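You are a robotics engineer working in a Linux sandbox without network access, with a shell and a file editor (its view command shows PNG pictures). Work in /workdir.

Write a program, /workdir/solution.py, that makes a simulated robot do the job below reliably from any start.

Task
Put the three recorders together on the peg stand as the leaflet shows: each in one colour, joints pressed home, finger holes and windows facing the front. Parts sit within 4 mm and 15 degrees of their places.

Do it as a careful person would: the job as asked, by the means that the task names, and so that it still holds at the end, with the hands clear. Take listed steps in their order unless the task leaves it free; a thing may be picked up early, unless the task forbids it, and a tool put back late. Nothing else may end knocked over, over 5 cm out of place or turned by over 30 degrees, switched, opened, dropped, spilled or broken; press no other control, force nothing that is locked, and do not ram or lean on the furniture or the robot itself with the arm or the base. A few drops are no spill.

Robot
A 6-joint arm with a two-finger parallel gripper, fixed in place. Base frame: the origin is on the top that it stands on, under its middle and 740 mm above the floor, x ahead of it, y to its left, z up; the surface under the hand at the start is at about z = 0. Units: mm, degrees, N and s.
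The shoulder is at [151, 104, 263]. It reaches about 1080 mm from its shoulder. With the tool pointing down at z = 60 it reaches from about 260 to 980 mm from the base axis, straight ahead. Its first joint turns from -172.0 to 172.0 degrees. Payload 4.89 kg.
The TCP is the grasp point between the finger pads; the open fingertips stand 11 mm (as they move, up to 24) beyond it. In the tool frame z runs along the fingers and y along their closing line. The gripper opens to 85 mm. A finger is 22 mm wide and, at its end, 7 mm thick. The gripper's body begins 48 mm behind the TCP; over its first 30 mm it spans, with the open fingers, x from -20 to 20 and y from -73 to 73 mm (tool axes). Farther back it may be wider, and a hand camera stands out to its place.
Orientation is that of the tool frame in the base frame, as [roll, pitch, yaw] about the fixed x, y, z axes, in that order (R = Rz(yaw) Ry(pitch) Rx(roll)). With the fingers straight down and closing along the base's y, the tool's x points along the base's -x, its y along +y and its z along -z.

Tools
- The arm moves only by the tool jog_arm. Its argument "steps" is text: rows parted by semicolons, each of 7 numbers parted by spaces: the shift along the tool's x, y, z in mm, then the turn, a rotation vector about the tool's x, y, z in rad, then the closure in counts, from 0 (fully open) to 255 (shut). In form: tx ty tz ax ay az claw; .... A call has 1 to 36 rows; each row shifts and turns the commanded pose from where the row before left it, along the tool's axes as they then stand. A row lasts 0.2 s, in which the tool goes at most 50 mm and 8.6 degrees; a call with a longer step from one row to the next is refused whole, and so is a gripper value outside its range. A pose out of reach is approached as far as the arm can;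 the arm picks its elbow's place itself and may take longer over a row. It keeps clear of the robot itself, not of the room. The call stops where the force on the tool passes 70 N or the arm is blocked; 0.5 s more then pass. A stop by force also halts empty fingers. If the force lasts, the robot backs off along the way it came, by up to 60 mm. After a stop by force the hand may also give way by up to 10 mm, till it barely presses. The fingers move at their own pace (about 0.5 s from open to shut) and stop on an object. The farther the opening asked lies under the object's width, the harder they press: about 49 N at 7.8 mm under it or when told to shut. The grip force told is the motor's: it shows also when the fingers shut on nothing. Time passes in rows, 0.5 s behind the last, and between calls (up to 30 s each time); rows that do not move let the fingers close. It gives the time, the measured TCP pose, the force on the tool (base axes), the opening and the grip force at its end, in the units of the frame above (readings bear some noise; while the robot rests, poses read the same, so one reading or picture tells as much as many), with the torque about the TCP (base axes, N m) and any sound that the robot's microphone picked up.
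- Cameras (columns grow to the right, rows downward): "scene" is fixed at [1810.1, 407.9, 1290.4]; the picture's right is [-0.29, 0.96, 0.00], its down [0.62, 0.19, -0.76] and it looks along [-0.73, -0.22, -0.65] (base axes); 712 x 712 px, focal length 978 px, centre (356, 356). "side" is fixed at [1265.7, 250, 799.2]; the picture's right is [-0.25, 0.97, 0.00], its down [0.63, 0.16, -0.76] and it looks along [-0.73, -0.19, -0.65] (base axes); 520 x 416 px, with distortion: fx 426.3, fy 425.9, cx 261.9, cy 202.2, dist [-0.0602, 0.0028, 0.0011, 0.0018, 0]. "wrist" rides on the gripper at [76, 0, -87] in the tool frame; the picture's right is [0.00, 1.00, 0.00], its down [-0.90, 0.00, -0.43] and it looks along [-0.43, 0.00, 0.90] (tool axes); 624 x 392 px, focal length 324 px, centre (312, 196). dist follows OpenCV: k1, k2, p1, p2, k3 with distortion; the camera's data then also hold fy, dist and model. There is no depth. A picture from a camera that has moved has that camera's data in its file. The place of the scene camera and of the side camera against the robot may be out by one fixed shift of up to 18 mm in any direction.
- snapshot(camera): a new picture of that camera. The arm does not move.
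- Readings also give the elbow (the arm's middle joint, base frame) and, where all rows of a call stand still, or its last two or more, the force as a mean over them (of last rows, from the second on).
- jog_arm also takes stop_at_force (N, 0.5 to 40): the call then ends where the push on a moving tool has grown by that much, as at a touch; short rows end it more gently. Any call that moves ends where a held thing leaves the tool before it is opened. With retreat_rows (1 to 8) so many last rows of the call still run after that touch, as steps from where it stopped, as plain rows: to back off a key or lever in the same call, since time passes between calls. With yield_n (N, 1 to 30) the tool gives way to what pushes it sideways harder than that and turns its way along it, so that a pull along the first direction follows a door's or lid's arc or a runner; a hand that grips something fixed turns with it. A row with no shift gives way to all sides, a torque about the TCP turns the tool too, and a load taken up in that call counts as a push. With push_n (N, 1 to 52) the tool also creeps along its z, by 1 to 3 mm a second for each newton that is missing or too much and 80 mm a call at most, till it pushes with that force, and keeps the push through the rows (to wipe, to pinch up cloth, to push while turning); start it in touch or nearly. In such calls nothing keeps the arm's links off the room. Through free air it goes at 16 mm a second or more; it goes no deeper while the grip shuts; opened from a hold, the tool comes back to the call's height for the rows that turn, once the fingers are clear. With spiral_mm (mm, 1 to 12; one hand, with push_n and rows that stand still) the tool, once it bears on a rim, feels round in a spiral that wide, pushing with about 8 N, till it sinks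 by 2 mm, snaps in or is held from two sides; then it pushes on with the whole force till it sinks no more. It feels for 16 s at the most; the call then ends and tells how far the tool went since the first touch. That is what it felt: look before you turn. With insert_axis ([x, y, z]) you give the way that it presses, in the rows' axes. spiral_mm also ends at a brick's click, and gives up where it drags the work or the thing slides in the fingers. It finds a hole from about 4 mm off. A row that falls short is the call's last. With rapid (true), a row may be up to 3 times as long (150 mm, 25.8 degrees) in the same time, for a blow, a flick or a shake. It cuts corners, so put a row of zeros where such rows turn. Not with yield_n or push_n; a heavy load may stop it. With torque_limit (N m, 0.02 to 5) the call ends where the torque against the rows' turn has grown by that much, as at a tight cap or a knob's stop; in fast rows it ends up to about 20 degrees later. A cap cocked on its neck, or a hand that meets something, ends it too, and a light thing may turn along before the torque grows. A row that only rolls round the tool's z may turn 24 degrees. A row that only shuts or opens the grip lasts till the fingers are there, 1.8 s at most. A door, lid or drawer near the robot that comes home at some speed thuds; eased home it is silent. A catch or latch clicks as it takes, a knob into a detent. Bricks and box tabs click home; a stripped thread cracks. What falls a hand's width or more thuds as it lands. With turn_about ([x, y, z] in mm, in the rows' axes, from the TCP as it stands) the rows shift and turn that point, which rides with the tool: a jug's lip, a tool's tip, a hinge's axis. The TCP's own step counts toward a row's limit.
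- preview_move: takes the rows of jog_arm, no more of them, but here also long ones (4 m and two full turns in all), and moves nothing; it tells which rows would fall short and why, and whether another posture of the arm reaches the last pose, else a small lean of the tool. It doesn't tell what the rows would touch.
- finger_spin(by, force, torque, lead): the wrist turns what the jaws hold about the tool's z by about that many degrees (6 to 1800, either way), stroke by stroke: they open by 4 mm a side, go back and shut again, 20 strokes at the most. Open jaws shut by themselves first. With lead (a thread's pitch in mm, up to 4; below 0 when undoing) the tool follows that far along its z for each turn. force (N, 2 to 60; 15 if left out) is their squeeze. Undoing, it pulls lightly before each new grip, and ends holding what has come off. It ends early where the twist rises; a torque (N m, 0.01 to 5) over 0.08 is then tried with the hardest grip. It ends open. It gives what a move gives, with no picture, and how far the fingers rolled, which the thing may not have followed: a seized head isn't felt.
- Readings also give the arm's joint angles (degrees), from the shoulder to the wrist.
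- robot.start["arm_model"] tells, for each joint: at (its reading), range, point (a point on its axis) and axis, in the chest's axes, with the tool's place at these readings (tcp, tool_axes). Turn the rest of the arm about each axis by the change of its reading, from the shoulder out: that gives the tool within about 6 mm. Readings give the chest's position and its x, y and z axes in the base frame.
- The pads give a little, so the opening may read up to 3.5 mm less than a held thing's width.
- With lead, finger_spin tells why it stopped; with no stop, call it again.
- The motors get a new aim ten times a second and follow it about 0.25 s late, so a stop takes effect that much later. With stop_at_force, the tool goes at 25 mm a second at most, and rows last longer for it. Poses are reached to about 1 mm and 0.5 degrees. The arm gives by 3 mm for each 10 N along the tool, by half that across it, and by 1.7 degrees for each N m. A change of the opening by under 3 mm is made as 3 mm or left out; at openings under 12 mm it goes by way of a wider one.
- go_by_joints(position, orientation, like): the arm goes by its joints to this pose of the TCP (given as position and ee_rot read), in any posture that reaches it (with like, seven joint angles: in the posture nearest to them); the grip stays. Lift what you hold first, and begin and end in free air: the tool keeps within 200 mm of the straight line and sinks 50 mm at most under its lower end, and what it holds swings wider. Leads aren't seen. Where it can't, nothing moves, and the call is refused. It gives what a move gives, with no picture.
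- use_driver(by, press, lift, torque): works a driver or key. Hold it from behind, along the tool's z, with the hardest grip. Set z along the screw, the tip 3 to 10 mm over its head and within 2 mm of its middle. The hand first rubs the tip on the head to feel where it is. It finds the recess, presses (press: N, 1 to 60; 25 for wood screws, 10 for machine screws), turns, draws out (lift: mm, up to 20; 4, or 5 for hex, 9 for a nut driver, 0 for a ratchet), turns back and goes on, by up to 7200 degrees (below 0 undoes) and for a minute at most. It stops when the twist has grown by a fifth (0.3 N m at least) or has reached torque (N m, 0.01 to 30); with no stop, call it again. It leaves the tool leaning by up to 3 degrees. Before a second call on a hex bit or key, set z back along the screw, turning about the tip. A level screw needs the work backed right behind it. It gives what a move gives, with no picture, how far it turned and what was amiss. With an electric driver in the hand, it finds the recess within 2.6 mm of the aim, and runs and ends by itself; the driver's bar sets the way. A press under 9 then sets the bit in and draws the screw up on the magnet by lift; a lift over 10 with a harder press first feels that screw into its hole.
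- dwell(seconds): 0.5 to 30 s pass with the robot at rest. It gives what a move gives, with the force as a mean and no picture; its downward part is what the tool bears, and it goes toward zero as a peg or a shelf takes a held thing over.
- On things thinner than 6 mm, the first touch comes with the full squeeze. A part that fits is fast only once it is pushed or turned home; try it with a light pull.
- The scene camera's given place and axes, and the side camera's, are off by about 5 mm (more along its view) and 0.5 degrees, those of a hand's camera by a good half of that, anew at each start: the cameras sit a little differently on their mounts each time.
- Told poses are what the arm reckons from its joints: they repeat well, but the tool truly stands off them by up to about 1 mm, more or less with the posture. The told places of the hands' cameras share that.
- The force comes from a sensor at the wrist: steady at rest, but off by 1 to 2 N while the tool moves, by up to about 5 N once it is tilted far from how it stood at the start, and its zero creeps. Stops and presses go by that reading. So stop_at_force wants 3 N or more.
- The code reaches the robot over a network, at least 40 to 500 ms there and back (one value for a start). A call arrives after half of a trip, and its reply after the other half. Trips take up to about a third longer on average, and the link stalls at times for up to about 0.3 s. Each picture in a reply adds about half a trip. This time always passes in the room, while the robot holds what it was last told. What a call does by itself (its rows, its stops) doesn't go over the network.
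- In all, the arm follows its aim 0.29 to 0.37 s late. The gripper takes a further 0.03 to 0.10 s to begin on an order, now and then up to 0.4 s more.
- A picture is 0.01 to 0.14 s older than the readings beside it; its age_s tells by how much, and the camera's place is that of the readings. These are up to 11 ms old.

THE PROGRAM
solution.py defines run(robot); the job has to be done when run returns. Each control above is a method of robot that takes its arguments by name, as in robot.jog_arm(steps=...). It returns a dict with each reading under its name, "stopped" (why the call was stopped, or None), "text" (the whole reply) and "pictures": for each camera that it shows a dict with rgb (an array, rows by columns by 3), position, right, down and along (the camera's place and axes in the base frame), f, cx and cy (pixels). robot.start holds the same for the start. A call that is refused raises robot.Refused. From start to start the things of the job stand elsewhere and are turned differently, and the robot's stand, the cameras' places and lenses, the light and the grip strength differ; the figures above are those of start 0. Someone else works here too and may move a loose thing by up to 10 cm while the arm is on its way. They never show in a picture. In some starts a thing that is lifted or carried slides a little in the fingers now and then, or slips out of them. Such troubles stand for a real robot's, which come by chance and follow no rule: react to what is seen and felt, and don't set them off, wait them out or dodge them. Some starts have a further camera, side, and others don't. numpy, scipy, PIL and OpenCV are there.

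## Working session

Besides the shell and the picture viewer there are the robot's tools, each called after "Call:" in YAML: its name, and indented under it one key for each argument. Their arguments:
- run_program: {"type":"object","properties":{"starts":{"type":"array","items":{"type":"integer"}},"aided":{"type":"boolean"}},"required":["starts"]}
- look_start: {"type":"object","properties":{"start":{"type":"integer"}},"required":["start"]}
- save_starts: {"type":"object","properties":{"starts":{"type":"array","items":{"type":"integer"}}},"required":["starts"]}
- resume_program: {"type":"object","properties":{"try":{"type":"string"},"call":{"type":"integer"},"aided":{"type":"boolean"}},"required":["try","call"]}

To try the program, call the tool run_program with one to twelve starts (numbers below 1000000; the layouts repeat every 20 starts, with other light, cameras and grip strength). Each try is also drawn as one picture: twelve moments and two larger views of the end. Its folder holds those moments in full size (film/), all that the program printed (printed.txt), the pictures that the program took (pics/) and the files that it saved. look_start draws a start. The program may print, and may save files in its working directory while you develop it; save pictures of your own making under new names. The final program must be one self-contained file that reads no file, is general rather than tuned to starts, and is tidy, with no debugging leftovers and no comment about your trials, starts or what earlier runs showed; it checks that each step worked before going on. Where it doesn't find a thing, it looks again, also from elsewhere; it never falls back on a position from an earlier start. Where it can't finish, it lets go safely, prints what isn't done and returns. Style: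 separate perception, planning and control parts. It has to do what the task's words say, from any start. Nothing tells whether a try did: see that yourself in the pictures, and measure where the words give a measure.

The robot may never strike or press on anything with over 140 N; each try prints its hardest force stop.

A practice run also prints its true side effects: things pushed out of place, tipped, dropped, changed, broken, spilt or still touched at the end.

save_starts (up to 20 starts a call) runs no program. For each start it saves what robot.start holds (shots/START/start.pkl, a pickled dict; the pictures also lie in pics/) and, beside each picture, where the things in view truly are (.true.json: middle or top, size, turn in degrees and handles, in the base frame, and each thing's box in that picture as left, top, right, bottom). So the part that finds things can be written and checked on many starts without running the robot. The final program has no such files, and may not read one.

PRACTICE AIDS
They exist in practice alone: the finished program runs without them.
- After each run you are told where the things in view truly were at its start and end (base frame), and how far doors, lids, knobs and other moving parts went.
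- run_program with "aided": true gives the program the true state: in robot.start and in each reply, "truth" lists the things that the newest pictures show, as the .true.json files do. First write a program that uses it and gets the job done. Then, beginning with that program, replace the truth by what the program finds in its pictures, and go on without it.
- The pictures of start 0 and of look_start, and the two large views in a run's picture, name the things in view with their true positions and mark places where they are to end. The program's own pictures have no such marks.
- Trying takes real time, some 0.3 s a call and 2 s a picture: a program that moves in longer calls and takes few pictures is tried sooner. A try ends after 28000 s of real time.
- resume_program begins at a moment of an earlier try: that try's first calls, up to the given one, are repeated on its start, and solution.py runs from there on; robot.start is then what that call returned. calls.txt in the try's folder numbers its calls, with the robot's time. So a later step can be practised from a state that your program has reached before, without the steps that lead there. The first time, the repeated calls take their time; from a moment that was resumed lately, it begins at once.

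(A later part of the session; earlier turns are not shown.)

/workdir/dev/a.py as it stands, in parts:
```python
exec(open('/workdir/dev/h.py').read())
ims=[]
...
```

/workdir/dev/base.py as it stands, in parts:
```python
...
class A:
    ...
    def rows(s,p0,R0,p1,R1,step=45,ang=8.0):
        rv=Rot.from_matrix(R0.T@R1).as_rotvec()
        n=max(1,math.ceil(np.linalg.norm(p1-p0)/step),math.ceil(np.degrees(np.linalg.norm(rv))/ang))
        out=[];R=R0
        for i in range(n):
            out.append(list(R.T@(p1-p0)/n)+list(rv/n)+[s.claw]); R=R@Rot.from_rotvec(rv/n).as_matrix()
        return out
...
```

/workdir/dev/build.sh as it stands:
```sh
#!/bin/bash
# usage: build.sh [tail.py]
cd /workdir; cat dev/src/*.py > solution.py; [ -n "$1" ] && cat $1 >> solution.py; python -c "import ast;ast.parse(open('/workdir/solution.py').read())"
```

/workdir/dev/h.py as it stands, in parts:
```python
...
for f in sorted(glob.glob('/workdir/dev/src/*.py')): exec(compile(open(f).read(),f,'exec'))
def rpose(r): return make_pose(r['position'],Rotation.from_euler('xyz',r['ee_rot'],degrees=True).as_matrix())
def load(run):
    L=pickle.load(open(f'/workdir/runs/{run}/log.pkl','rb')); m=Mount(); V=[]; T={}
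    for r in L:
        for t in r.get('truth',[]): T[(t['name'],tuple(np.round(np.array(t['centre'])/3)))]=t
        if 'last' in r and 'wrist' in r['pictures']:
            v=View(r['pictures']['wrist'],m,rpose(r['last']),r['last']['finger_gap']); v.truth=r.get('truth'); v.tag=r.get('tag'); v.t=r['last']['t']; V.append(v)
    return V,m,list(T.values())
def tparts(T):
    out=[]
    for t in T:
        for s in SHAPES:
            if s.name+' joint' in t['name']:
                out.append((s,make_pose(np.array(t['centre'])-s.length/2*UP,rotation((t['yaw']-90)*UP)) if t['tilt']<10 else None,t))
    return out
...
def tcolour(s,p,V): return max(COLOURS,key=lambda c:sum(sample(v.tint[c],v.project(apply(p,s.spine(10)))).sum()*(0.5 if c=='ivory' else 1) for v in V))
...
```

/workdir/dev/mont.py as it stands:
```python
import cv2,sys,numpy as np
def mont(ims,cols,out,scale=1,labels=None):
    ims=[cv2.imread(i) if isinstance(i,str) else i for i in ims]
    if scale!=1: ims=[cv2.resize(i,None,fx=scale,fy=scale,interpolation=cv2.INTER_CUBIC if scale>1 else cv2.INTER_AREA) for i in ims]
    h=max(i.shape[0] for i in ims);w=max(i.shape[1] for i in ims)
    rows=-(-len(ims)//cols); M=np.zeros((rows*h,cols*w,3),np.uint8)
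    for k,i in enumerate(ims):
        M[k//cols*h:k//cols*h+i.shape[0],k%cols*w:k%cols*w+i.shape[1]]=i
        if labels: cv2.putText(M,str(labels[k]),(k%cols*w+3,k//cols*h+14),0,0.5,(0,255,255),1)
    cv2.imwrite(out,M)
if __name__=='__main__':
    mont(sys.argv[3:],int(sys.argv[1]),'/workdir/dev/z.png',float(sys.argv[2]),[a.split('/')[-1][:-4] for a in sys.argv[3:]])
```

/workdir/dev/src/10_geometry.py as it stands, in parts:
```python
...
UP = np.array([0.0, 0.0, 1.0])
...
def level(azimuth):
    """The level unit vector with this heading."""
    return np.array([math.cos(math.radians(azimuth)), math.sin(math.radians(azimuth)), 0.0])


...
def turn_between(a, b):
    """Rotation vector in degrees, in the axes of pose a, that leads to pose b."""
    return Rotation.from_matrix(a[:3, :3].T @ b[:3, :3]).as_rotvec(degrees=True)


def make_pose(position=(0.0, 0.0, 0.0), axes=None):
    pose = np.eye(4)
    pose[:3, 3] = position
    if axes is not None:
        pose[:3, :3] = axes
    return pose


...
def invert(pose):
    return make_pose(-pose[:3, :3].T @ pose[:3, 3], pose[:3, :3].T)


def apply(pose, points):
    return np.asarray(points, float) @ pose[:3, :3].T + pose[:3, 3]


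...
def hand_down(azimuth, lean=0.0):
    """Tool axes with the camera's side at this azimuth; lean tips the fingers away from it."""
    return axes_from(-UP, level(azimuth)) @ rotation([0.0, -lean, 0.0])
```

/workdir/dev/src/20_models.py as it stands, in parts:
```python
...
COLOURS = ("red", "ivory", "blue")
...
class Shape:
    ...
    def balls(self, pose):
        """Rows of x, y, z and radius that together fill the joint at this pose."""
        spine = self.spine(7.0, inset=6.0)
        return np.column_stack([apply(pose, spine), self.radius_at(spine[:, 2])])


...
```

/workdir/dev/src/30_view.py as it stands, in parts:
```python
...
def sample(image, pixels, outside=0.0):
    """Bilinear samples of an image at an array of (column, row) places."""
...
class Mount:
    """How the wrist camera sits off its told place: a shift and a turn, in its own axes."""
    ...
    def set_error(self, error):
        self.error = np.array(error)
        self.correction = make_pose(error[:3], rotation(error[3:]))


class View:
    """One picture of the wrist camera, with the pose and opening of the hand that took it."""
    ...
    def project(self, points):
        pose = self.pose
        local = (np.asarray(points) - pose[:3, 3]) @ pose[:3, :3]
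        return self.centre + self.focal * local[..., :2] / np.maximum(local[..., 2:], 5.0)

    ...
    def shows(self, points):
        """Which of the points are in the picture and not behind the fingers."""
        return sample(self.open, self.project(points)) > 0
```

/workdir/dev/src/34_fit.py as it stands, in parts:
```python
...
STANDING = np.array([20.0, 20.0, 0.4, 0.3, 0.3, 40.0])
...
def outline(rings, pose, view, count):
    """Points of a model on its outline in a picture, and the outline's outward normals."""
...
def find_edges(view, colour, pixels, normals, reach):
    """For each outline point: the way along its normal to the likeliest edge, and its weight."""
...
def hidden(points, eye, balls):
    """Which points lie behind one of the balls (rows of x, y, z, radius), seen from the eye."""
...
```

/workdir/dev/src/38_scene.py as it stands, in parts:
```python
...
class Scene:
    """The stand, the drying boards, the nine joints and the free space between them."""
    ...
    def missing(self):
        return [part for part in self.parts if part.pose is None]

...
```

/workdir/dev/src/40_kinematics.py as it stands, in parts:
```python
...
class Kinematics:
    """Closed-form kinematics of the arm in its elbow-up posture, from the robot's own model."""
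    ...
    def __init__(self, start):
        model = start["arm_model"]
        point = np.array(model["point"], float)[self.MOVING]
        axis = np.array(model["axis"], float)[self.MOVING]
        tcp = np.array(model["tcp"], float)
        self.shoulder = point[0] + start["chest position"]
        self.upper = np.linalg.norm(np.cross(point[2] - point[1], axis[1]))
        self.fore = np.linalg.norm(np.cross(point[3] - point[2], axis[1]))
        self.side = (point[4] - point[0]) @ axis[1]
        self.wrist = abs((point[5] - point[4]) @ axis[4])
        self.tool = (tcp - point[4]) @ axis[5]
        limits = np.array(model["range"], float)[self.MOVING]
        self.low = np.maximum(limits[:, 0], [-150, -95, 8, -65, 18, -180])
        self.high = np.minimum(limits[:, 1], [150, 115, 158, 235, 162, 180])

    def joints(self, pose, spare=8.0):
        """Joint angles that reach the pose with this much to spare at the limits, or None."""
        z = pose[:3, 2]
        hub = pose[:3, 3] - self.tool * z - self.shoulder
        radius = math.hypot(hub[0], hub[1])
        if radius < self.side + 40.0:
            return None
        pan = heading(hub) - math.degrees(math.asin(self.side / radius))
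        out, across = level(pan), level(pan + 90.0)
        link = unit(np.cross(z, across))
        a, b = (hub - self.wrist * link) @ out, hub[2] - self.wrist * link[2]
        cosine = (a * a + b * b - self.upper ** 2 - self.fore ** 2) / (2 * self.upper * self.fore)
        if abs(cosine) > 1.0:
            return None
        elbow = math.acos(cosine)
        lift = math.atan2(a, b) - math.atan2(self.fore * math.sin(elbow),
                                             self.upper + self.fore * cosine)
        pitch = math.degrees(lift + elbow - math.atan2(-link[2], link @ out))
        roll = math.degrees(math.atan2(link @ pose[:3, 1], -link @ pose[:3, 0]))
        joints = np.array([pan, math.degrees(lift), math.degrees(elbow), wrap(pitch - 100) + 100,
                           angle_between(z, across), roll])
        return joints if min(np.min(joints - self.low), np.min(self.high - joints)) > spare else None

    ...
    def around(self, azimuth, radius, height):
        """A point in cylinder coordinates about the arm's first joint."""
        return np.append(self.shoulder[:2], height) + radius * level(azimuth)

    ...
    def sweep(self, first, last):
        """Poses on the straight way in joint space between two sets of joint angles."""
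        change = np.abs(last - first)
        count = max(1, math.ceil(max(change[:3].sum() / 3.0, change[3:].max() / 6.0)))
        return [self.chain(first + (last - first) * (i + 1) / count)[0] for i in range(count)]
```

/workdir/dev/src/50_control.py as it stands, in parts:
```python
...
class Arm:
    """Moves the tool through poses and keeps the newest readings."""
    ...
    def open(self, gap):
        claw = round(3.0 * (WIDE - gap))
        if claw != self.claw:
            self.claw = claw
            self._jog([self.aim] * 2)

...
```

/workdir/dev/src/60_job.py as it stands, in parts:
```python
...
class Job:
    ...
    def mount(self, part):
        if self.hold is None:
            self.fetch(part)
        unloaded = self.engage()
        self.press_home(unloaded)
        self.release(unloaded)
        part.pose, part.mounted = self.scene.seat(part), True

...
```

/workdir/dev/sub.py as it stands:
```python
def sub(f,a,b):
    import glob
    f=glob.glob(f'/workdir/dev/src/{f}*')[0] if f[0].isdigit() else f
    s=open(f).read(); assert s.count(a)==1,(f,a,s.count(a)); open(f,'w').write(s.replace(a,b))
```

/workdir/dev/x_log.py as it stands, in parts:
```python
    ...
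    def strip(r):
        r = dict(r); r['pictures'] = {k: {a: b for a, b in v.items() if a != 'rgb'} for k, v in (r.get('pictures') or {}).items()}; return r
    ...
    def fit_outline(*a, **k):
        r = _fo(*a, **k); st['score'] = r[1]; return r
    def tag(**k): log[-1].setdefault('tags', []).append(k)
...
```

```bash
cd /workdir; ls runs/011_start9/pics | head -12 | tr '\n' ' '; cat >> dev/h.py <<'E'
class Run:
    def __init__(s,name):
        s.name=name; s.dir=f'/workdir/runs/{name}'; s.L=pickle.load(open(s.dir+'/log.pkl','rb')); s.K=Kinematics(s.L[0])
        s.snaps=[r for r in s.L[1:] if r['call']=='snapshot']; s.files=sorted(glob.glob(s.dir+'/pics/*_wrist.png'))[1:]
        s.mount=Mount(); e=open(s.dir+'/log.txt').read().strip().split('[')[-1].strip(']'); s.mount.set_error(np.array(e.split(),float))
    def view(s,r,mount=None):
        if isinstance(r,int): r=[q for q in s.snaps if q['n']==r][0]
        p=dict(r['pictures']['wrist']); p['rgb']=cv2.imread(s.files[[q['n'] for q in s.snaps].index(r['n'])])[:,:,::-1].copy()
        v=View(p,mount or s.mount,rpose(r['last']),r['last']['finger_gap']); v.truth=r.get('truth'); v.n=r['n']; v.tags=r.get('tags',[]); return v
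    def tagged(s,kind): return [(r['n'],t) for r in s.L[1:] for t in r.get('tags',[]) if t['kind']==kind]
    def truth(s,upto=10**9,since=0):
        T={}
        for r in s.L:
            if since<=r.get('n',0)<=upto:
                for t in r.get('truth') or []: T[(t['name'],tuple(np.round(np.array(t['centre'])/3)))]=t
        return list(T.values())
    def scene(s,tag):
        S=Scene(); S.mount=s.mount
        for p,q in zip(S.parts,tag['parts']): p.pose=q[0] if isinstance(q,tuple) else q
        S.boards=list(tag.get('boards') or s.tagged('find')[1][1]['boards']); return S
E
python - <<'E'
exec(open('/workdir/dev/h.py').read())
for s in (2,5,7,9,12,14,11):
    R=Run(f'011_start{s}'); print(s,len(R.snaps),len(R.files))
    r=R.L[-1]
    if s==11: r=[q for q in R.L[1:] if 'short' in q['text'] or 'reach' in q['text']][0]
    print(r['position'],r['joint angles'],r['text'][:330].replace('\n',' '))
E
```

```text
000_scene.json 000_scene.png 000_side.json 000_side.png 000_wrist.json 000_wrist.png 003_wrist.json 003_wrist.png 006_wrist.json 006_wrist.png 008_wrist.json 008_wrist.png 2 22 22
[-8.5, -466.5, 395.2] [-114.9, -5.1, 0.0, 102.3, 97.5, 90.0, -148.3] t: 146.1 position: [-8.5, -466.5, 395.2] ee_rot: [-179.9, -0.2, -146.6] force: [-0.5, -1.2, 0.6] ft_torque: [0.18, -0.1, -0.02] finger_gap: 85.1 gripper_force: 0.1 joint angles: [-114.9, -5.1, 0.0, 102.3, 97.5, 90.0, -148.3] elbow: [81.9, 30.8, 686.0] out of reach, approached as far as the arm can: row 4 (row 4: the arm would me
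5 28 28
[173.0, 380.6, 393.6] [53.6, -15.9, 0.0, 111.1, 95.1, 89.8, 76.8] t: 182.7 position: [173.0, 380.6, 393.6] ee_rot: [-179.9, -0.3, 156.8] force: [-0.3, 0.6, 0.3] ft_torque: [-0.08, -0.04, 0.0] finger_gap: 85.2 gripper_force: 0.0 joint angles: [53.6, -15.9, 0.0, 111.1, 95.1, 89.8, 76.8] elbow: [-15.0, -89.2, 672.0] out of reach, approached as far as the arm can: row 3 (row 3: the arm would meet 
7 39 39
[254.8, 283.7, 398.8] [32.4, -24.3, 0.0, 115.7, 91.3, 89.7, 41.8] t: 219.3 position: [254.8, 283.7, 398.8] ee_rot: [179.8, -0.2, 170.6] force: [0.2, 0.7, 0.4] ft_torque: [-0.11, 0.03, -0.01] finger_gap: 85.0 gripper_force: 0.0 joint angles: [32.4, -24.3, 0.0, 115.7, 91.3, 89.7, 41.8] elbow: [-92.1, -88.1, 650.1] out of reach, approached as far as the arm can: row 12 (row 12: the arm would meet
9 13 13
[200.6, 367.5, 393.2] [49.2, -16.5, 0.0, 111.7, 95.2, 90.0, 73.1] t: 88.5 position: [200.6, 367.5, 393.2] ee_rot: [179.9, 0.0, 156.1] force: [0.5, -0.2, -0.5] ft_torque: [0.04, 0.07, 0.01] finger_gap: 85.3 gripper_force: 0.1 joint angles: [49.2, -16.5, 0.0, 111.7, 95.2, 90.0, 73.1] elbow: [-24.1, -87.1, 670.0] out of reach, approached as far as the arm can: row 4 (row 4: the arm would meet the
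12 29 29
[248.3, 273.2, 396.8] [31.6, -26.6, 0.0, 117.3, 91.2, 90.0, 31.9] t: 171.4 position: [248.3, 273.2, 396.8] ee_rot: [179.7, 0.4, 179.8] force: [-0.6, -0.3, -0.1] ft_torque: [0.04, -0.08, 0.02] finger_gap: 85.2 gripper_force: 0.1 joint angles: [31.6, -26.6, 0.0, 117.3, 91.2, 90.0, 31.9] elbow: [-106.0, -94.2, 643.2] out of reach, approached as far as the arm can: row 10 (row 10: the arm would me
14 26 26
[232.4, 345.4, 394.3] [43.0, -17.6, 0.0, 112.2, 94.4, 89.7, 68.7] t: 169.3 position: [232.4, 345.4, 394.3] ee_rot: [-179.9, -0.3, 154.3] force: [0.1, 0.9, 0.2] ft_torque: [-0.13, 0.01, -0.01] finger_gap: 85.2 gripper_force: 0.2 joint angles: [43.0, -17.6, 0.0, 112.2, 94.4, 89.7, 68.7] elbow: [-38.9, -82.0, 668.1] out of reach, approached as far as the arm can: row 5 (row 5: the arm would meet 
11 76 76
[233.6, 342.6, 390.2] [42.7, -17.8, 0.0, 112.9, 95.0, 90.1, -17.6] t: 724.1 position: [233.6, 342.6, 390.2] ee_rot: [-180.0, -0.1, -119.7] force: [0.5, 0.0, 0.9] ft_torque: [0.0, 0.06, 0.01] finger_gap: 84.7 gripper_force: 0.1 joint angles: [42.7, -17.8, 0.0, 112.9, 95.0, 90.1, -17.6] elbow: [-39.9, -82.9, 668.0] out of reach, approached as far as the arm can: row 14 (row 14: the arm would meet
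```

```bash
cd /workdir; python - <<'E'
exec(open('/workdir/dev/h.py').read())
R=Run('011_start9'); print(R.L[-1]['text'][230:]); print(R.L[-1]['stopped']); print(R.L[0]['arm_model'].keys(), R.L[0].keys())
R=Run('011_start2'); print(R.L[-1]['text'][230:])
mont(['runs/011_start9/film/'+sorted(__import__('os').listdir('runs/011_start9/film'))[-3], 'runs/011_start2/film/'+sorted(__import__('os').listdir('runs/011_start2/film'))[-3]],2,'dev/z.png',0.8)
E
ls runs/011_start9/film
```

```text
, -87.1, 670.0]
out of reach, approached as far as the arm can: row 4 (row 4: the arm would meet the robot's body; short by 8.0 mm and 3.0 degrees)
joints allow a turn about the tool's z of: [100.0, -240.0]
chest position: [-0.1, -0.0, 263.0]
chest axes: [[1.0, 0.0, 0.0], [0.0, 1.0, 0.0], [0.0, 0.0, 1.0]]
None
dict_keys(['at', 'range', 'point', 'axis', 'slides', 'tcp', 'tool_axes']) dict_keys(['stopped', 'text', 't', 'position', 'ee_rot', 'force', 'ft_torque', 'finger_gap', 'gripper_force', 'joint angles', 'elbow', 'chest position', 'chest axes', 'truth', 'pictures', 'arm_model'])
: [81.9, 30.8, 686.0]
out of reach, approached as far as the arm can: row 4 (row 4: the arm would meet the robot's body; short by 9.0 mm and 4.0 degrees)
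joints allow a turn about the tool's z of: [320.0, -20.0]
chest position: [-0.1, 0.0, 262.9]
chest axes: [[1.0, 0.0, 0.0], [0.0, 1.0, 0.0], [0.0, 0.0, 1.0]]
00_0s.png
01_5s.png
02_12s.png
03_21s.png
04_30s.png
05_39s.png
06_49s.png
07_59s.png
08_64s.png
09_78s.png
10_87s.png
11_89s.png
```

View /workdir/dev/z.png

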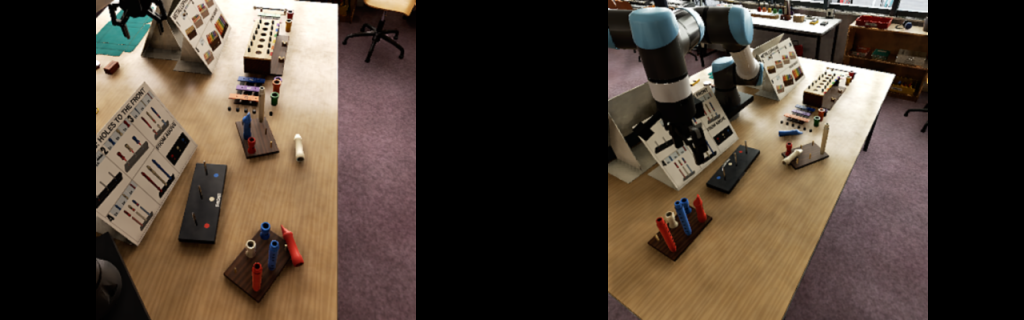

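```bash
cd /workdir; cat > dev/x_prev.py <<'E'
def run(robot):
    import pickle
    K=Kinematics(robot.start); a0=Arm(robot).pose; out=[]
    for z in (400,150):
      for q1 in range(-130,71,10):
        a=a0; rows=[]; Q=[]
        for r in (130,160,190,220,250,290,330,380,440,520,640):
            p=make_pose(K.around(q1,r,z)+K.side*level(q1+90),hand_down(q1+180)); q=K.joints(p,-8)
            if q is None: continue
            rows.append(' '.join(f'{v:.5f}' for v in np.r_[(invert(a)@p)[:3,3],np.radians(turn_between(a,p))])+' 0'); a=p; Q.append((r,q))
        try: t=robot.preview_move(steps=';'.join(rows))
        except robot.Refused as e: t={'text':'REF'+str(e)}
        out.append((z,q1,Q,t))
    pickle.dump(out,open('prev.pkl','wb'))
E
dev/build.sh dev/x_prev.py
```

```text
(no output)
```

Call:
run_program:
  starts: [2,13]
  aided: true

```text
start 2: the program ran to its end; ended at 10 s after 42 calls; force stops 0; side effects: none; picture: runs/012_start2/film.png
truly, at the start (base frame, mm): recorder peg stand middle [353.0, -352.0, 49.0], turned -85.0 degrees; recorder foot joint middle [521.0, -152.0, 43.0], turned -7.0 degrees; recorder foot joint middle [337.0, -709.0, 43.0], turned 150.0 degrees; recorder foot joint middle [337.0, -639.0, 43.0], turned 55.0 degrees; recorder middle joint middle [411.0, -780.0, 96.0], turned 120.0 degrees; recorder head joint middle [411.0, -640.0, 76.0], turned 140.0 degrees; recorder middle joint middle [658.0, -73.0, 96.0], turned 103.0 degrees; recorder head joint middle [552.0, -168.0, 26.0], turned 167.0 degrees; recorder middle joint middle [411.0, -710.0, 96.0], turned 35.0 degrees; recorder head joint middle [456.0, 9.0, 16.0], turned 128.0 degrees; leaflet middle [136.0, -365.0, 133.0], turned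 89.0 degrees
truly, at the end (base frame, mm): recorder peg stand middle [353.0, -352.0, 49.0], turned -85.0 degrees; recorder foot joint middle [521.0, -152.0, 43.0], turned -7.0 degrees; recorder foot joint middle [337.0, -709.0, 43.0], turned 150.0 degrees; recorder foot joint middle [337.0, -639.0, 43.0], turned 55.0 degrees; recorder middle joint middle [411.0, -780.0, 96.0], turned 120.0 degrees; recorder head joint middle [411.0, -640.0, 76.0], turned 140.0 degrees; recorder middle joint middle [658.0, -73.0, 96.0], turned 103.0 degrees; recorder head joint middle [552.0, -168.0, 26.0], turned 167.0 degrees; recorder middle joint middle [411.0, -710.0, 96.0], turned 35.0 degrees; recorder head joint middle [456.0, 9.0, 16.0], turned 128.0 degrees; leaflet middle [136.0, -365.0, 133.0], turned 89.0 degrees

start 13: the program ran to its end; ended at 5 s after 42 calls; force stops 0; side effects: none; picture: runs/012_start13/film.png
truly, at the start (base frame, mm): recorder peg stand middle [673.0, 72.0, 49.0], turned 146.0 degrees; recorder foot joint middle [768.0, 195.0, 43.0], turned -25.0 degrees; recorder foot joint middle [371.0, -44.0, 43.0], turned 93.0 degrees; recorder foot joint middle [429.0, -5.0, 43.0], turned -2.0 degrees; recorder middle joint middle [353.0, -144.0, 96.0], turned 63.0 degrees; recorder head joint middle [470.0, -67.0, 76.0], turned 83.0 degrees; recorder middle joint middle [923.0, 228.0, 96.0], turned 85.0 degrees; recorder head joint middle [816.0, 138.0, 76.0], turned 65.0 degrees; recorder middle joint middle [411.0, -106.0, 96.0], turned -22.0 degrees; recorder head joint middle [822.0, 240.0, 76.0], turned 0.0 degrees; leaflet middle [358.0, 211.0, 133.0], turned 44.0 degrees; patch chart middle [194.0, 386.0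, 170.0], turned -135.0 degrees
truly, at the end (base frame, mm): recorder peg stand middle [673.0, 72.0, 49.0], turned 146.0 degrees; recorder foot joint middle [768.0, 195.0, 43.0], turned -25.0 degrees; recorder foot joint middle [371.0, -44.0, 43.0], turned 93.0 degrees; recorder foot joint middle [429.0, -5.0, 43.0], turned -2.0 degrees; recorder middle joint middle [353.0, -144.0, 96.0], turned 63.0 degrees; recorder head joint middle [470.0, -67.0, 76.0], turned 83.0 degrees; recorder middle joint middle [923.0, 228.0, 96.0], turned 85.0 degrees; recorder head joint middle [816.0, 138.0, 76.0], turned 65.0 degrees; recorder middle joint middle [411.0, -106.0, 96.0], turned -22.0 degrees; recorder head joint middle [822.0, 240.0, 76.0], turned 0.0 degrees; leaflet middle [358.0, 211.0, 133.0], turned 44.0 degrees; patch chart middle [194.0, 386.0, 170.0], turned -135.0 degrees
```

```bash
cd /workdir; python - <<'E'
import pickle,re
for s in (2,13):
    o=pickle.load(open(f'runs/012_start{s}/prev.pkl','rb'))
    if s==2: print(o[18][3]); print([(r,round(q[1])) for r,q in o[0][2]],[(r,round(q[1])) for r,q in o[-1][2]])
E
```

```text
{'stopped': None, 'text': "would fall short: row 1, 2, 3, 4, 5, 6, 7, 8, 9, 11 (row 1: the arm can't take that pose from this posture; short by 288.0 mm and 22.0 degrees; another posture of the arm reaches the last pose)", 'would fall short': "row 1, 2, 3, 4, 5, 6, 7, 8, 9, 11 (row 1: the arm can't take that pose from this posture; short by 288.0 mm and 22.0 degrees; another posture of the arm reaches the last pose)", 'truth': [{'name': 'recorder peg stand', 'centre': [353.0, -352.0, 49.0], 'size': [290.0, 110.0, 98.0], 'yaw': -85.0, 'tilt': 0, 'foot_top_z': [0.0, 98.0]}, {'name': 'recorder foot joint', 'centre': [521.0, -152.0, 43.0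], 'size': [30.0, 30.0, 62.0], 'yaw': -7.0, 'tilt': 0, 'foot_top_z': [12.0, 74.0]}, {'name': 'recorder foot joint', 'centre': [337.0, -709.0, 43.0], 'size': [30.0, 30.0, 62.0], 'yaw': 150.0, 'tilt': 0, 'foot_top_z': [12.0, 74.0]}, {'name': 'recorder foot joint', 'centre': [337.0, -639.0, 43.0], 'size': [30.0, 30.0, 62.0], 'yaw': 55.0, 'tilt': 0, 'foot_top_z': [12.0, 74.0]}, {'name': 'recorder middle joint', 'centre': [411.0, -780.0, 96.0], 'size': [24.0, 24.0, 168.0], 'yaw': 120.0, 'tilt': 0, 'foot_top_z': [12.0, 180.0]}, {'name': 'recorder head joint', 'centre': [411.0, -640.0, 76.0], 'size': [31.0, 31.0, 128.0], 'yaw': 140.0, 'tilt': 0, 'foot_top_z': [12.0, 140.0]}, {'name': 'recorder middle joint', 'centre': [658.0, -73.0, 96.0], 'size': [24.0, 24.0, 168.0], 'yaw': 103.0, 'tilt': 0, 'foot_top_z': [12.0, 180.0]}, {'name': 'recorder head joint', 'centre': [552.0, -168.0, 26.0], 'size': [31.0, 31.0, 128.0], 'yaw': 167.0, 'tilt': 87, 'foot_top_z': [4.0, 49.0]}, {'name': 'recorder middle joint', 'centre': [411.0, -710.0, 96.0], 'size': [24.0, 24.0, 168.0], 'yaw': 35.0, 'tilt': 0, 'foot_top_z': [12.0, 180.0]}, {'name': 'recorder head joint', 'centre': [456.0, 9.0, 16.0], 'size': [31.0, 31.0, 128.0], 'yaw': 128.0, 'tilt': 90, 'foot_top_z': [-1.0, 32.0]}, {'name': 'leaflet', 'centre': [136.0, -365.0, 133.0], 'size': [420.0, 193.0, 265.0], 'yaw': 89.0, 'tilt': 0, 'foot_top_z': [0.0, 265.0]}], 'pictures': {}}
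[(130, -53), (160, -49), (190, -44), (220, -39), (250, -35), (290, -28), (330, -22), (380, -15), (440, -7), (520, 4), (640, 20)] [(130, -54), (160, -42), (190, -32), (220, -24), (250, -18), (290, -10), (330, -4), (380, 3), (440, 10), (520, 19), (640, 32)]
```

```bash
cd /workdir; python - <<'E'
import pickle,re
O={s:pickle.load(open(f'runs/012_start{s}/prev.pkl','rb')) for s in (2,13)}
for i in range(21):
    l=[]
    for s in (2,13):
        for k in (0,21):
            z,q1,Q,t=O[s][i+k]; m=re.match(r'would fall short: row ([\d, ]+)',t['text']); bad=[int(x) for x in m.group(1).split(',')] if m else []
            l.append('REF        ' if t['text'].startswith('REF') else ''.join('#' if j+1 in bad else '.' for j in range(len(Q))))
    print(f'{q1:5d}',*l)
E
```

```text
 -130 ....####### ###.####### ##..####### ###########
 -120 ....####### ###.####### ....####### ###########
 -110 .....###### ###..###### .....###### ###########
 -100 ........... ###........ ........... ###########
  -90 ........... ##......... ........... ###########
  -80 ........... ##......... ........... ###########
  -70 ........... ###........ ........... #########..
  -60 ........... ###........ ........... ######.....
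  -50 ........... ###........ ........... #####......
  -40 ........... ###........ ........... ####.......
  -30 ........... ####....... ........... ###........
  -20 ........... ####....... ........... ###........
  -10 ........... #####...... ........... ###........
    0 ........... ####....... ........... ###........
   10 ........... #######.... ........... ##.........
   20 #.......... ##########. ........... ##.........
   30 ###.......# ########### #####...... ###........
   40 ######....# ########### #########.. #####......
   50 #########.# ########### #########.. ######.....
   60 ########### ########### ##########. #######....
   70 ########### ########### ########### #########..
```

```bash
cd /workdir; python - <<'E'
exec(open('/workdir/dev/sub.py').read())
sub('40','''[-150, -95, 8, -65, 18, -180])''','''[-109, -95, 8, -65, 18, -180])''')
sub('40','''[150, 115, 158, 235, 162, 180])''','''[60, 115, 158, 235, 162, 180])''')
sub('40','''        return joints if min(np.min(joints - self.low), np.min(self.high - joints)) > spare else None''','''        off_post = joints[1] - 0.75 * pan + 49.0  # the elbow swings back toward the robot's post
        return joints if min(*(joints - self.low), *(self.high - joints), off_post) > spare else None''')
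E
cat > dev/a.py <<'E'
exec(open('/workdir/dev/h.py').read())
ims=[];lab=[]
for s in (2,5,7,12,14,9):
    R=Run(f'011_start{s}'); F=R.tagged('find'); n=F[min(1,len(F)-1)][0]
    V=[R.view(r) for r in R.snaps if r['n']<=n]
    S=R.scene(F[2][1]) if len(F)>2 else None
    if S is None:
        for v in V[1:5]: ims.append(cv2.resize(v.rgb[:,:,::-1],(300,190))); lab.append(s)
        continue
    for sh,p,t in tparts(R.truth(n)):
        if not any(q.pose is not None and np.linalg.norm(q.middle-t['centre'])<8 for q in S.parts):
            c=np.array(t['centre']); vs=sorted([v for v in V if v.shows(c)],key=lambda v:np.linalg.norm(v.position-c))
            print(s,sh.name,t['centre'],t['tilt'],len(vs),[str(q) for q in S.missing()])
            for v in vs[:2]:
                ims.append(cv2.resize(cv2.getRectSubPix(v.rgb[:,:,::-1].copy(),(130,130),tuple(v.project(c).tolist())),(300,300),interpolation=cv2.INTER_CUBIC)); lab.append(s)
mont(ims,5,'dev/z.png',1,lab)
E
python dev/a.py; head -8 runs/011_start9/log.txt | cut -c1-150
```

```text
2 foot [521.0, -152.0, 43.0] 0 9 ['red foot joint', 'ivory head joint', 'blue head joint']
2 head [552.0, -168.0, 26.0] 87 10 ['red foot joint', 'ivory head joint', 'blue head joint']
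2 head [456.0, 9.0, 16.0] 90 9 ['red foot joint', 'ivory head joint', 'blue head joint']
5 head [799.0, 189.0, 76.0] 0 9 ['blue head joint']
7 foot [793.0, 228.0, 43.0] 0 13 ['red foot joint', 'blue head joint']
7 head [859.0, 250.0, 76.0] 0 12 ['red foot joint', 'blue head joint']
12 head [776.0, 329.0, 76.0] 0 8 ['blue head joint']
14 head [726.0, 320.0, 27.0] 90 9 ['blue head joint']
[2 t5] STAND [436.  117.3   0. ] yaw-40 tilt0.0
[12 t30] boards ['[741.8 252.3  -0.4] yaw69 tilt0.1'] 0.3s
[23 t64] boards ['[742.  251.1  -0.5] yaw69 tilt0.1'] 0.1s
[23 t64] joints 4.9s 
    red foot joint [683.2 200.2  12. ] yaw-3 tilt0.2 front=False ERR[ 1.3  1.3 -0. ] y83 T0 
    ivory middle joint [802.8 304.7  12. ] yaw4 tilt0.2 front=False ERR[ 0.5  0.7 -0. ] y-20 T0 
    ivory head joint [802.2  64.4  16.3] yaw-36 tilt90.3 front=False ERR[1.2 1.6 0.1] y-91 T90 
    missing 6
```

View /workdir/dev/z.png

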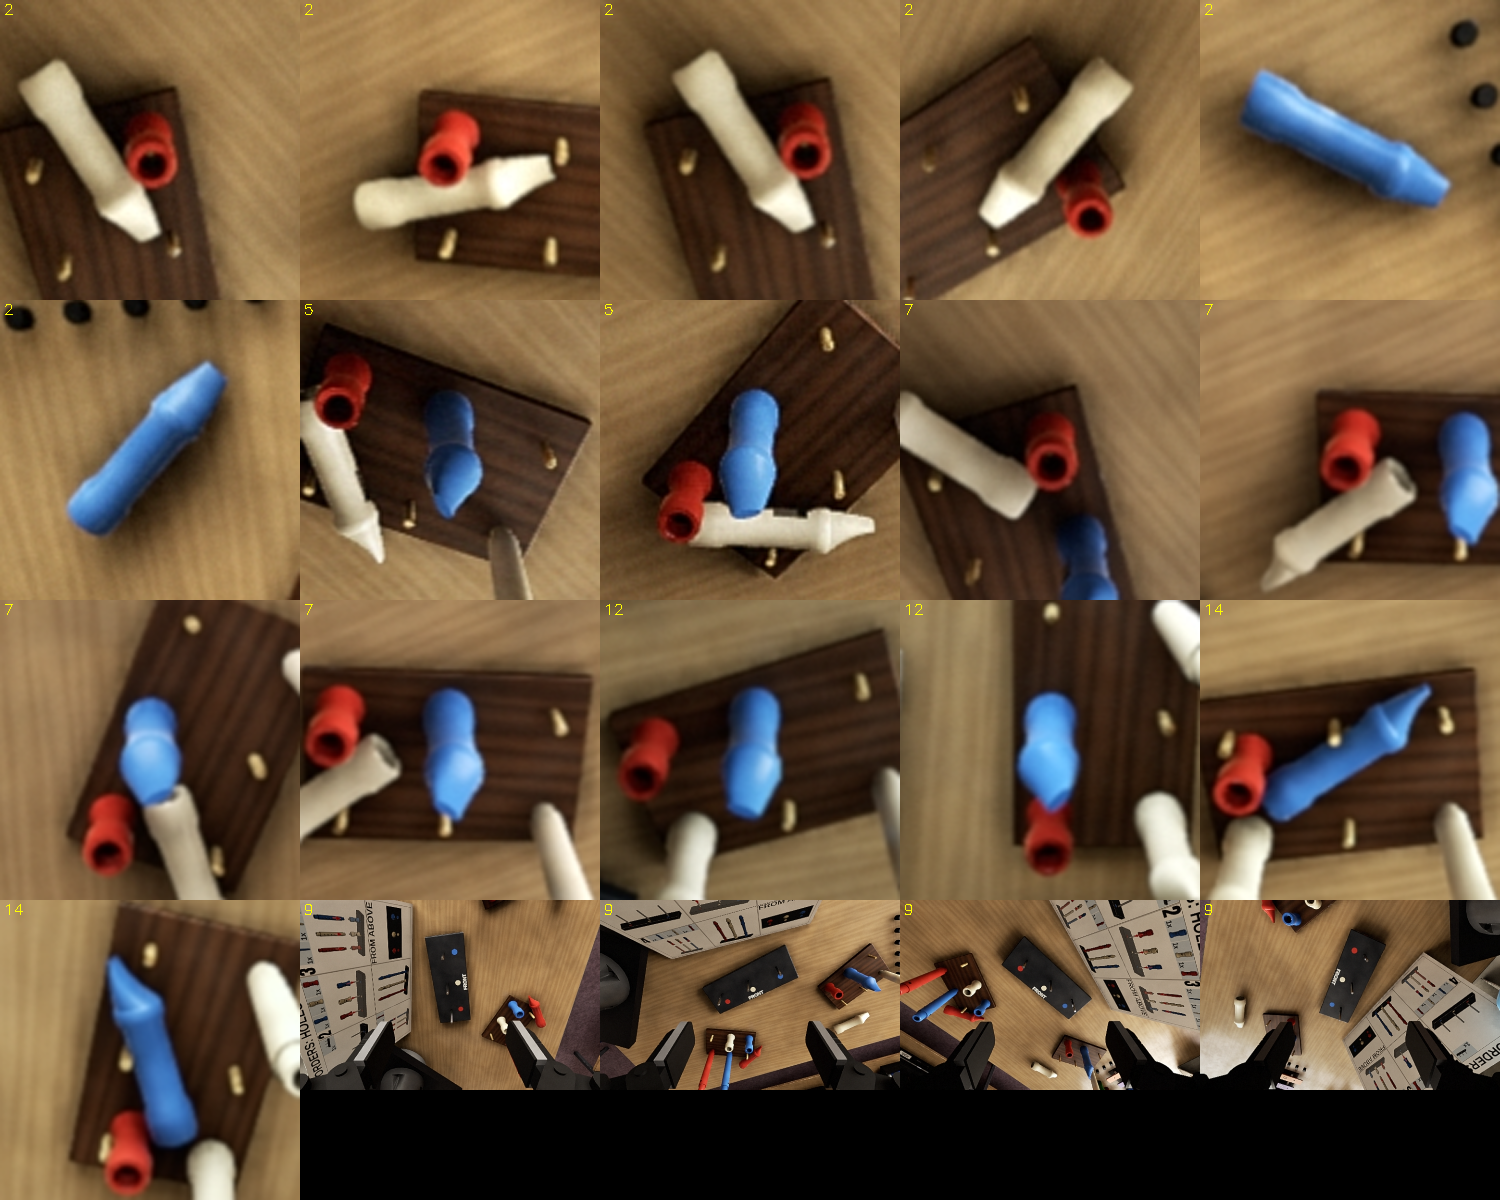

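```bash
cd /workdir; cat > dev/a.py <<'E'
exec(open('/workdir/dev/h.py').read())
for s in (1,2,3,4,5,7,8,9,10,11,12,14):
    R=Run(f'011_start{s}'); F=R.tagged('find'); n=F[min(1,len(F)-1)][0]
    V=[R.view(r) for r in R.snaps if r['n']<=n]; P=[(sh,p) for sh,p,t in tparts(R.truth(n)) if p is not None]
    acc={c:[] for c in COLOURS}
    for sh,p in P:
        c=apply(p,sh.length/2*UP); vs=sorted([v for v in V if v.shows(c)],key=lambda v:np.linalg.norm(v.position-c))[:6]
        col=tcolour(sh,p,vs); oth=np.vstack([a.balls(b) for a,b in P if b is not p])
        q,sc=fit_outline(sh.rings,col,p,vs,STANDING,reaches=(3,2),others=oth)
        for v in vs:
            pts,nr=outline(sh.rings,q,v,150); pts=apply(q,pts); k=~hidden(pts,v.position,oth)
            if k.sum()<15: continue
            px=v.project(pts[k]); g,w=find_edges(v,col,px,nr[k],2)
            acc[col].append(np.column_stack([g,w]+[sample(v.tint[col],px+d*nr[k]) for d in (-2,2,3,4)]+[np.full(len(g),sc)]))
    print(s,*[f"{c[0]} {np.vstack(a).mean(0)}" for c,a in acc.items()])
E
python dev/a.py
```

```text
1 r [-0.    0.74  1.    0.31  0.11  0.04  0.83] i [0.04 0.85 0.99 0.41 0.37 0.38 0.88] b [-0.03  0.79  0.86  0.    0.    0.    0.78]
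2 r [-0.09  0.75  0.98  0.26  0.1   0.04  0.68] i [0.35 0.83 1.   0.57 0.43 0.41 0.78] b [-0.08  0.7   0.81  0.01  0.01  0.01  0.6 ]
3 r [-0.07  0.81  0.98  0.18  0.05  0.02  0.84] i [-0.04  0.79  0.96  0.46  0.45  0.45  0.89] b [-0.1   0.81  0.87  0.01  0.01  0.01  0.79]
4 r [0.   0.71 0.99 0.35 0.17 0.1  0.74] i [0.4  0.88 0.99 0.38 0.3  0.3  0.86] b [-0.    0.77  0.86  0.    0.    0.    0.7 ]
5 r [-0.09  0.73  0.98  0.27  0.13  0.08  0.8 ] i [-0.06  0.76  0.92  0.47  0.44  0.44  0.8 ] b [-0.13  0.72  0.81  0.    0.    0.    0.71]
7 r [-0.15  0.68  0.99  0.32  0.12  0.05  0.67] i [0.25 0.81 0.99 0.54 0.46 0.45 0.77] b [-0.02  0.7   0.78  0.01  0.    0.    0.64]
8 r [-0.15  0.78  1.    0.16  0.05  0.03  0.85] i [0.18 0.84 0.96 0.37 0.33 0.33 0.89] b [-0.19  0.75  0.81  0.    0.    0.    0.75]
9 r [-0.05  0.7   1.    0.32  0.16  0.11  0.83] i [0.16 0.83 0.96 0.39 0.35 0.35 0.88] b [-0.06  0.72  0.77  0.    0.    0.    0.72]
10 r [-0.01  0.71  0.99  0.32  0.13  0.03  0.73] i [0.39 0.84 1.   0.58 0.41 0.4  0.74] b [0.08 0.81 0.93 0.01 0.   0.   0.71]
11 r [-0.12  0.72  0.99  0.29  0.12  0.07  0.83] i [-0.12  0.77  0.92  0.41  0.4   0.41  0.82] b [-0.18  0.74  0.78  0.    0.    0.    0.74]
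12 r [-0.1   0.7   0.99  0.3   0.12  0.05  0.68] i [0.54 0.82 0.98 0.61 0.45 0.4  0.63] b [-0.01  0.71  0.82  0.02  0.01  0.01  0.61]
14 r [0.13 0.73 0.97 0.34 0.11 0.04 0.75] i [0.45 0.83 0.98 0.53 0.39 0.35 0.72] b [-0.01  0.72  0.85  0.    0.    0.    0.68]
```

```bash
cd /workdir; cat > dev/a.py <<'E'
exec(open('/workdir/dev/h.py').read())
ims=[]
for s,c in ((7,[859,250,76]),(12,[776,329,76]),(2,[456,9,16]),(5,[799,189,76]),(7,[436,-184,96])):
    R=Run(f'011_start{s}'); F=R.tagged('find'); n=F[1][0]; c=np.array(c,float)
    V=[R.view(r) for r in R.snaps if r['n']<=n]
    v=sorted([v for v in V if v.shows(c)],key=lambda v:np.linalg.norm(v.position-c))[0]
    for im in (v.rgb[:,:,::-1].copy(),(np.dstack([v.tint[k] for k in ('blue','ivory','red')])*255).astype(np.uint8)):
        ims.append(cv2.resize(cv2.getRectSubPix(im,(100,100),tuple(v.project(c).round().tolist())),(250,250),interpolation=cv2.INTER_NEAREST))
    x,y=v.project(c).round().astype(int)
    if s==2: print(v.rgb[y-14:y+2,x].tolist())
mont(ims[::2]+ims[1::2],5,'dev/z.png',1)
E
python dev/a.py
```

```text
[[100, 93, 90], [112, 124, 144], [119, 152, 196], [113, 165, 224], [105, 168, 231], [113, 177, 238], [124, 185, 243], [126, 186, 243], [116, 176, 233], [102, 163, 225], [88, 149, 215], [79, 140, 208], [73, 131, 201], [67, 122, 192], [63, 112, 180], [58, 103, 166]]
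```

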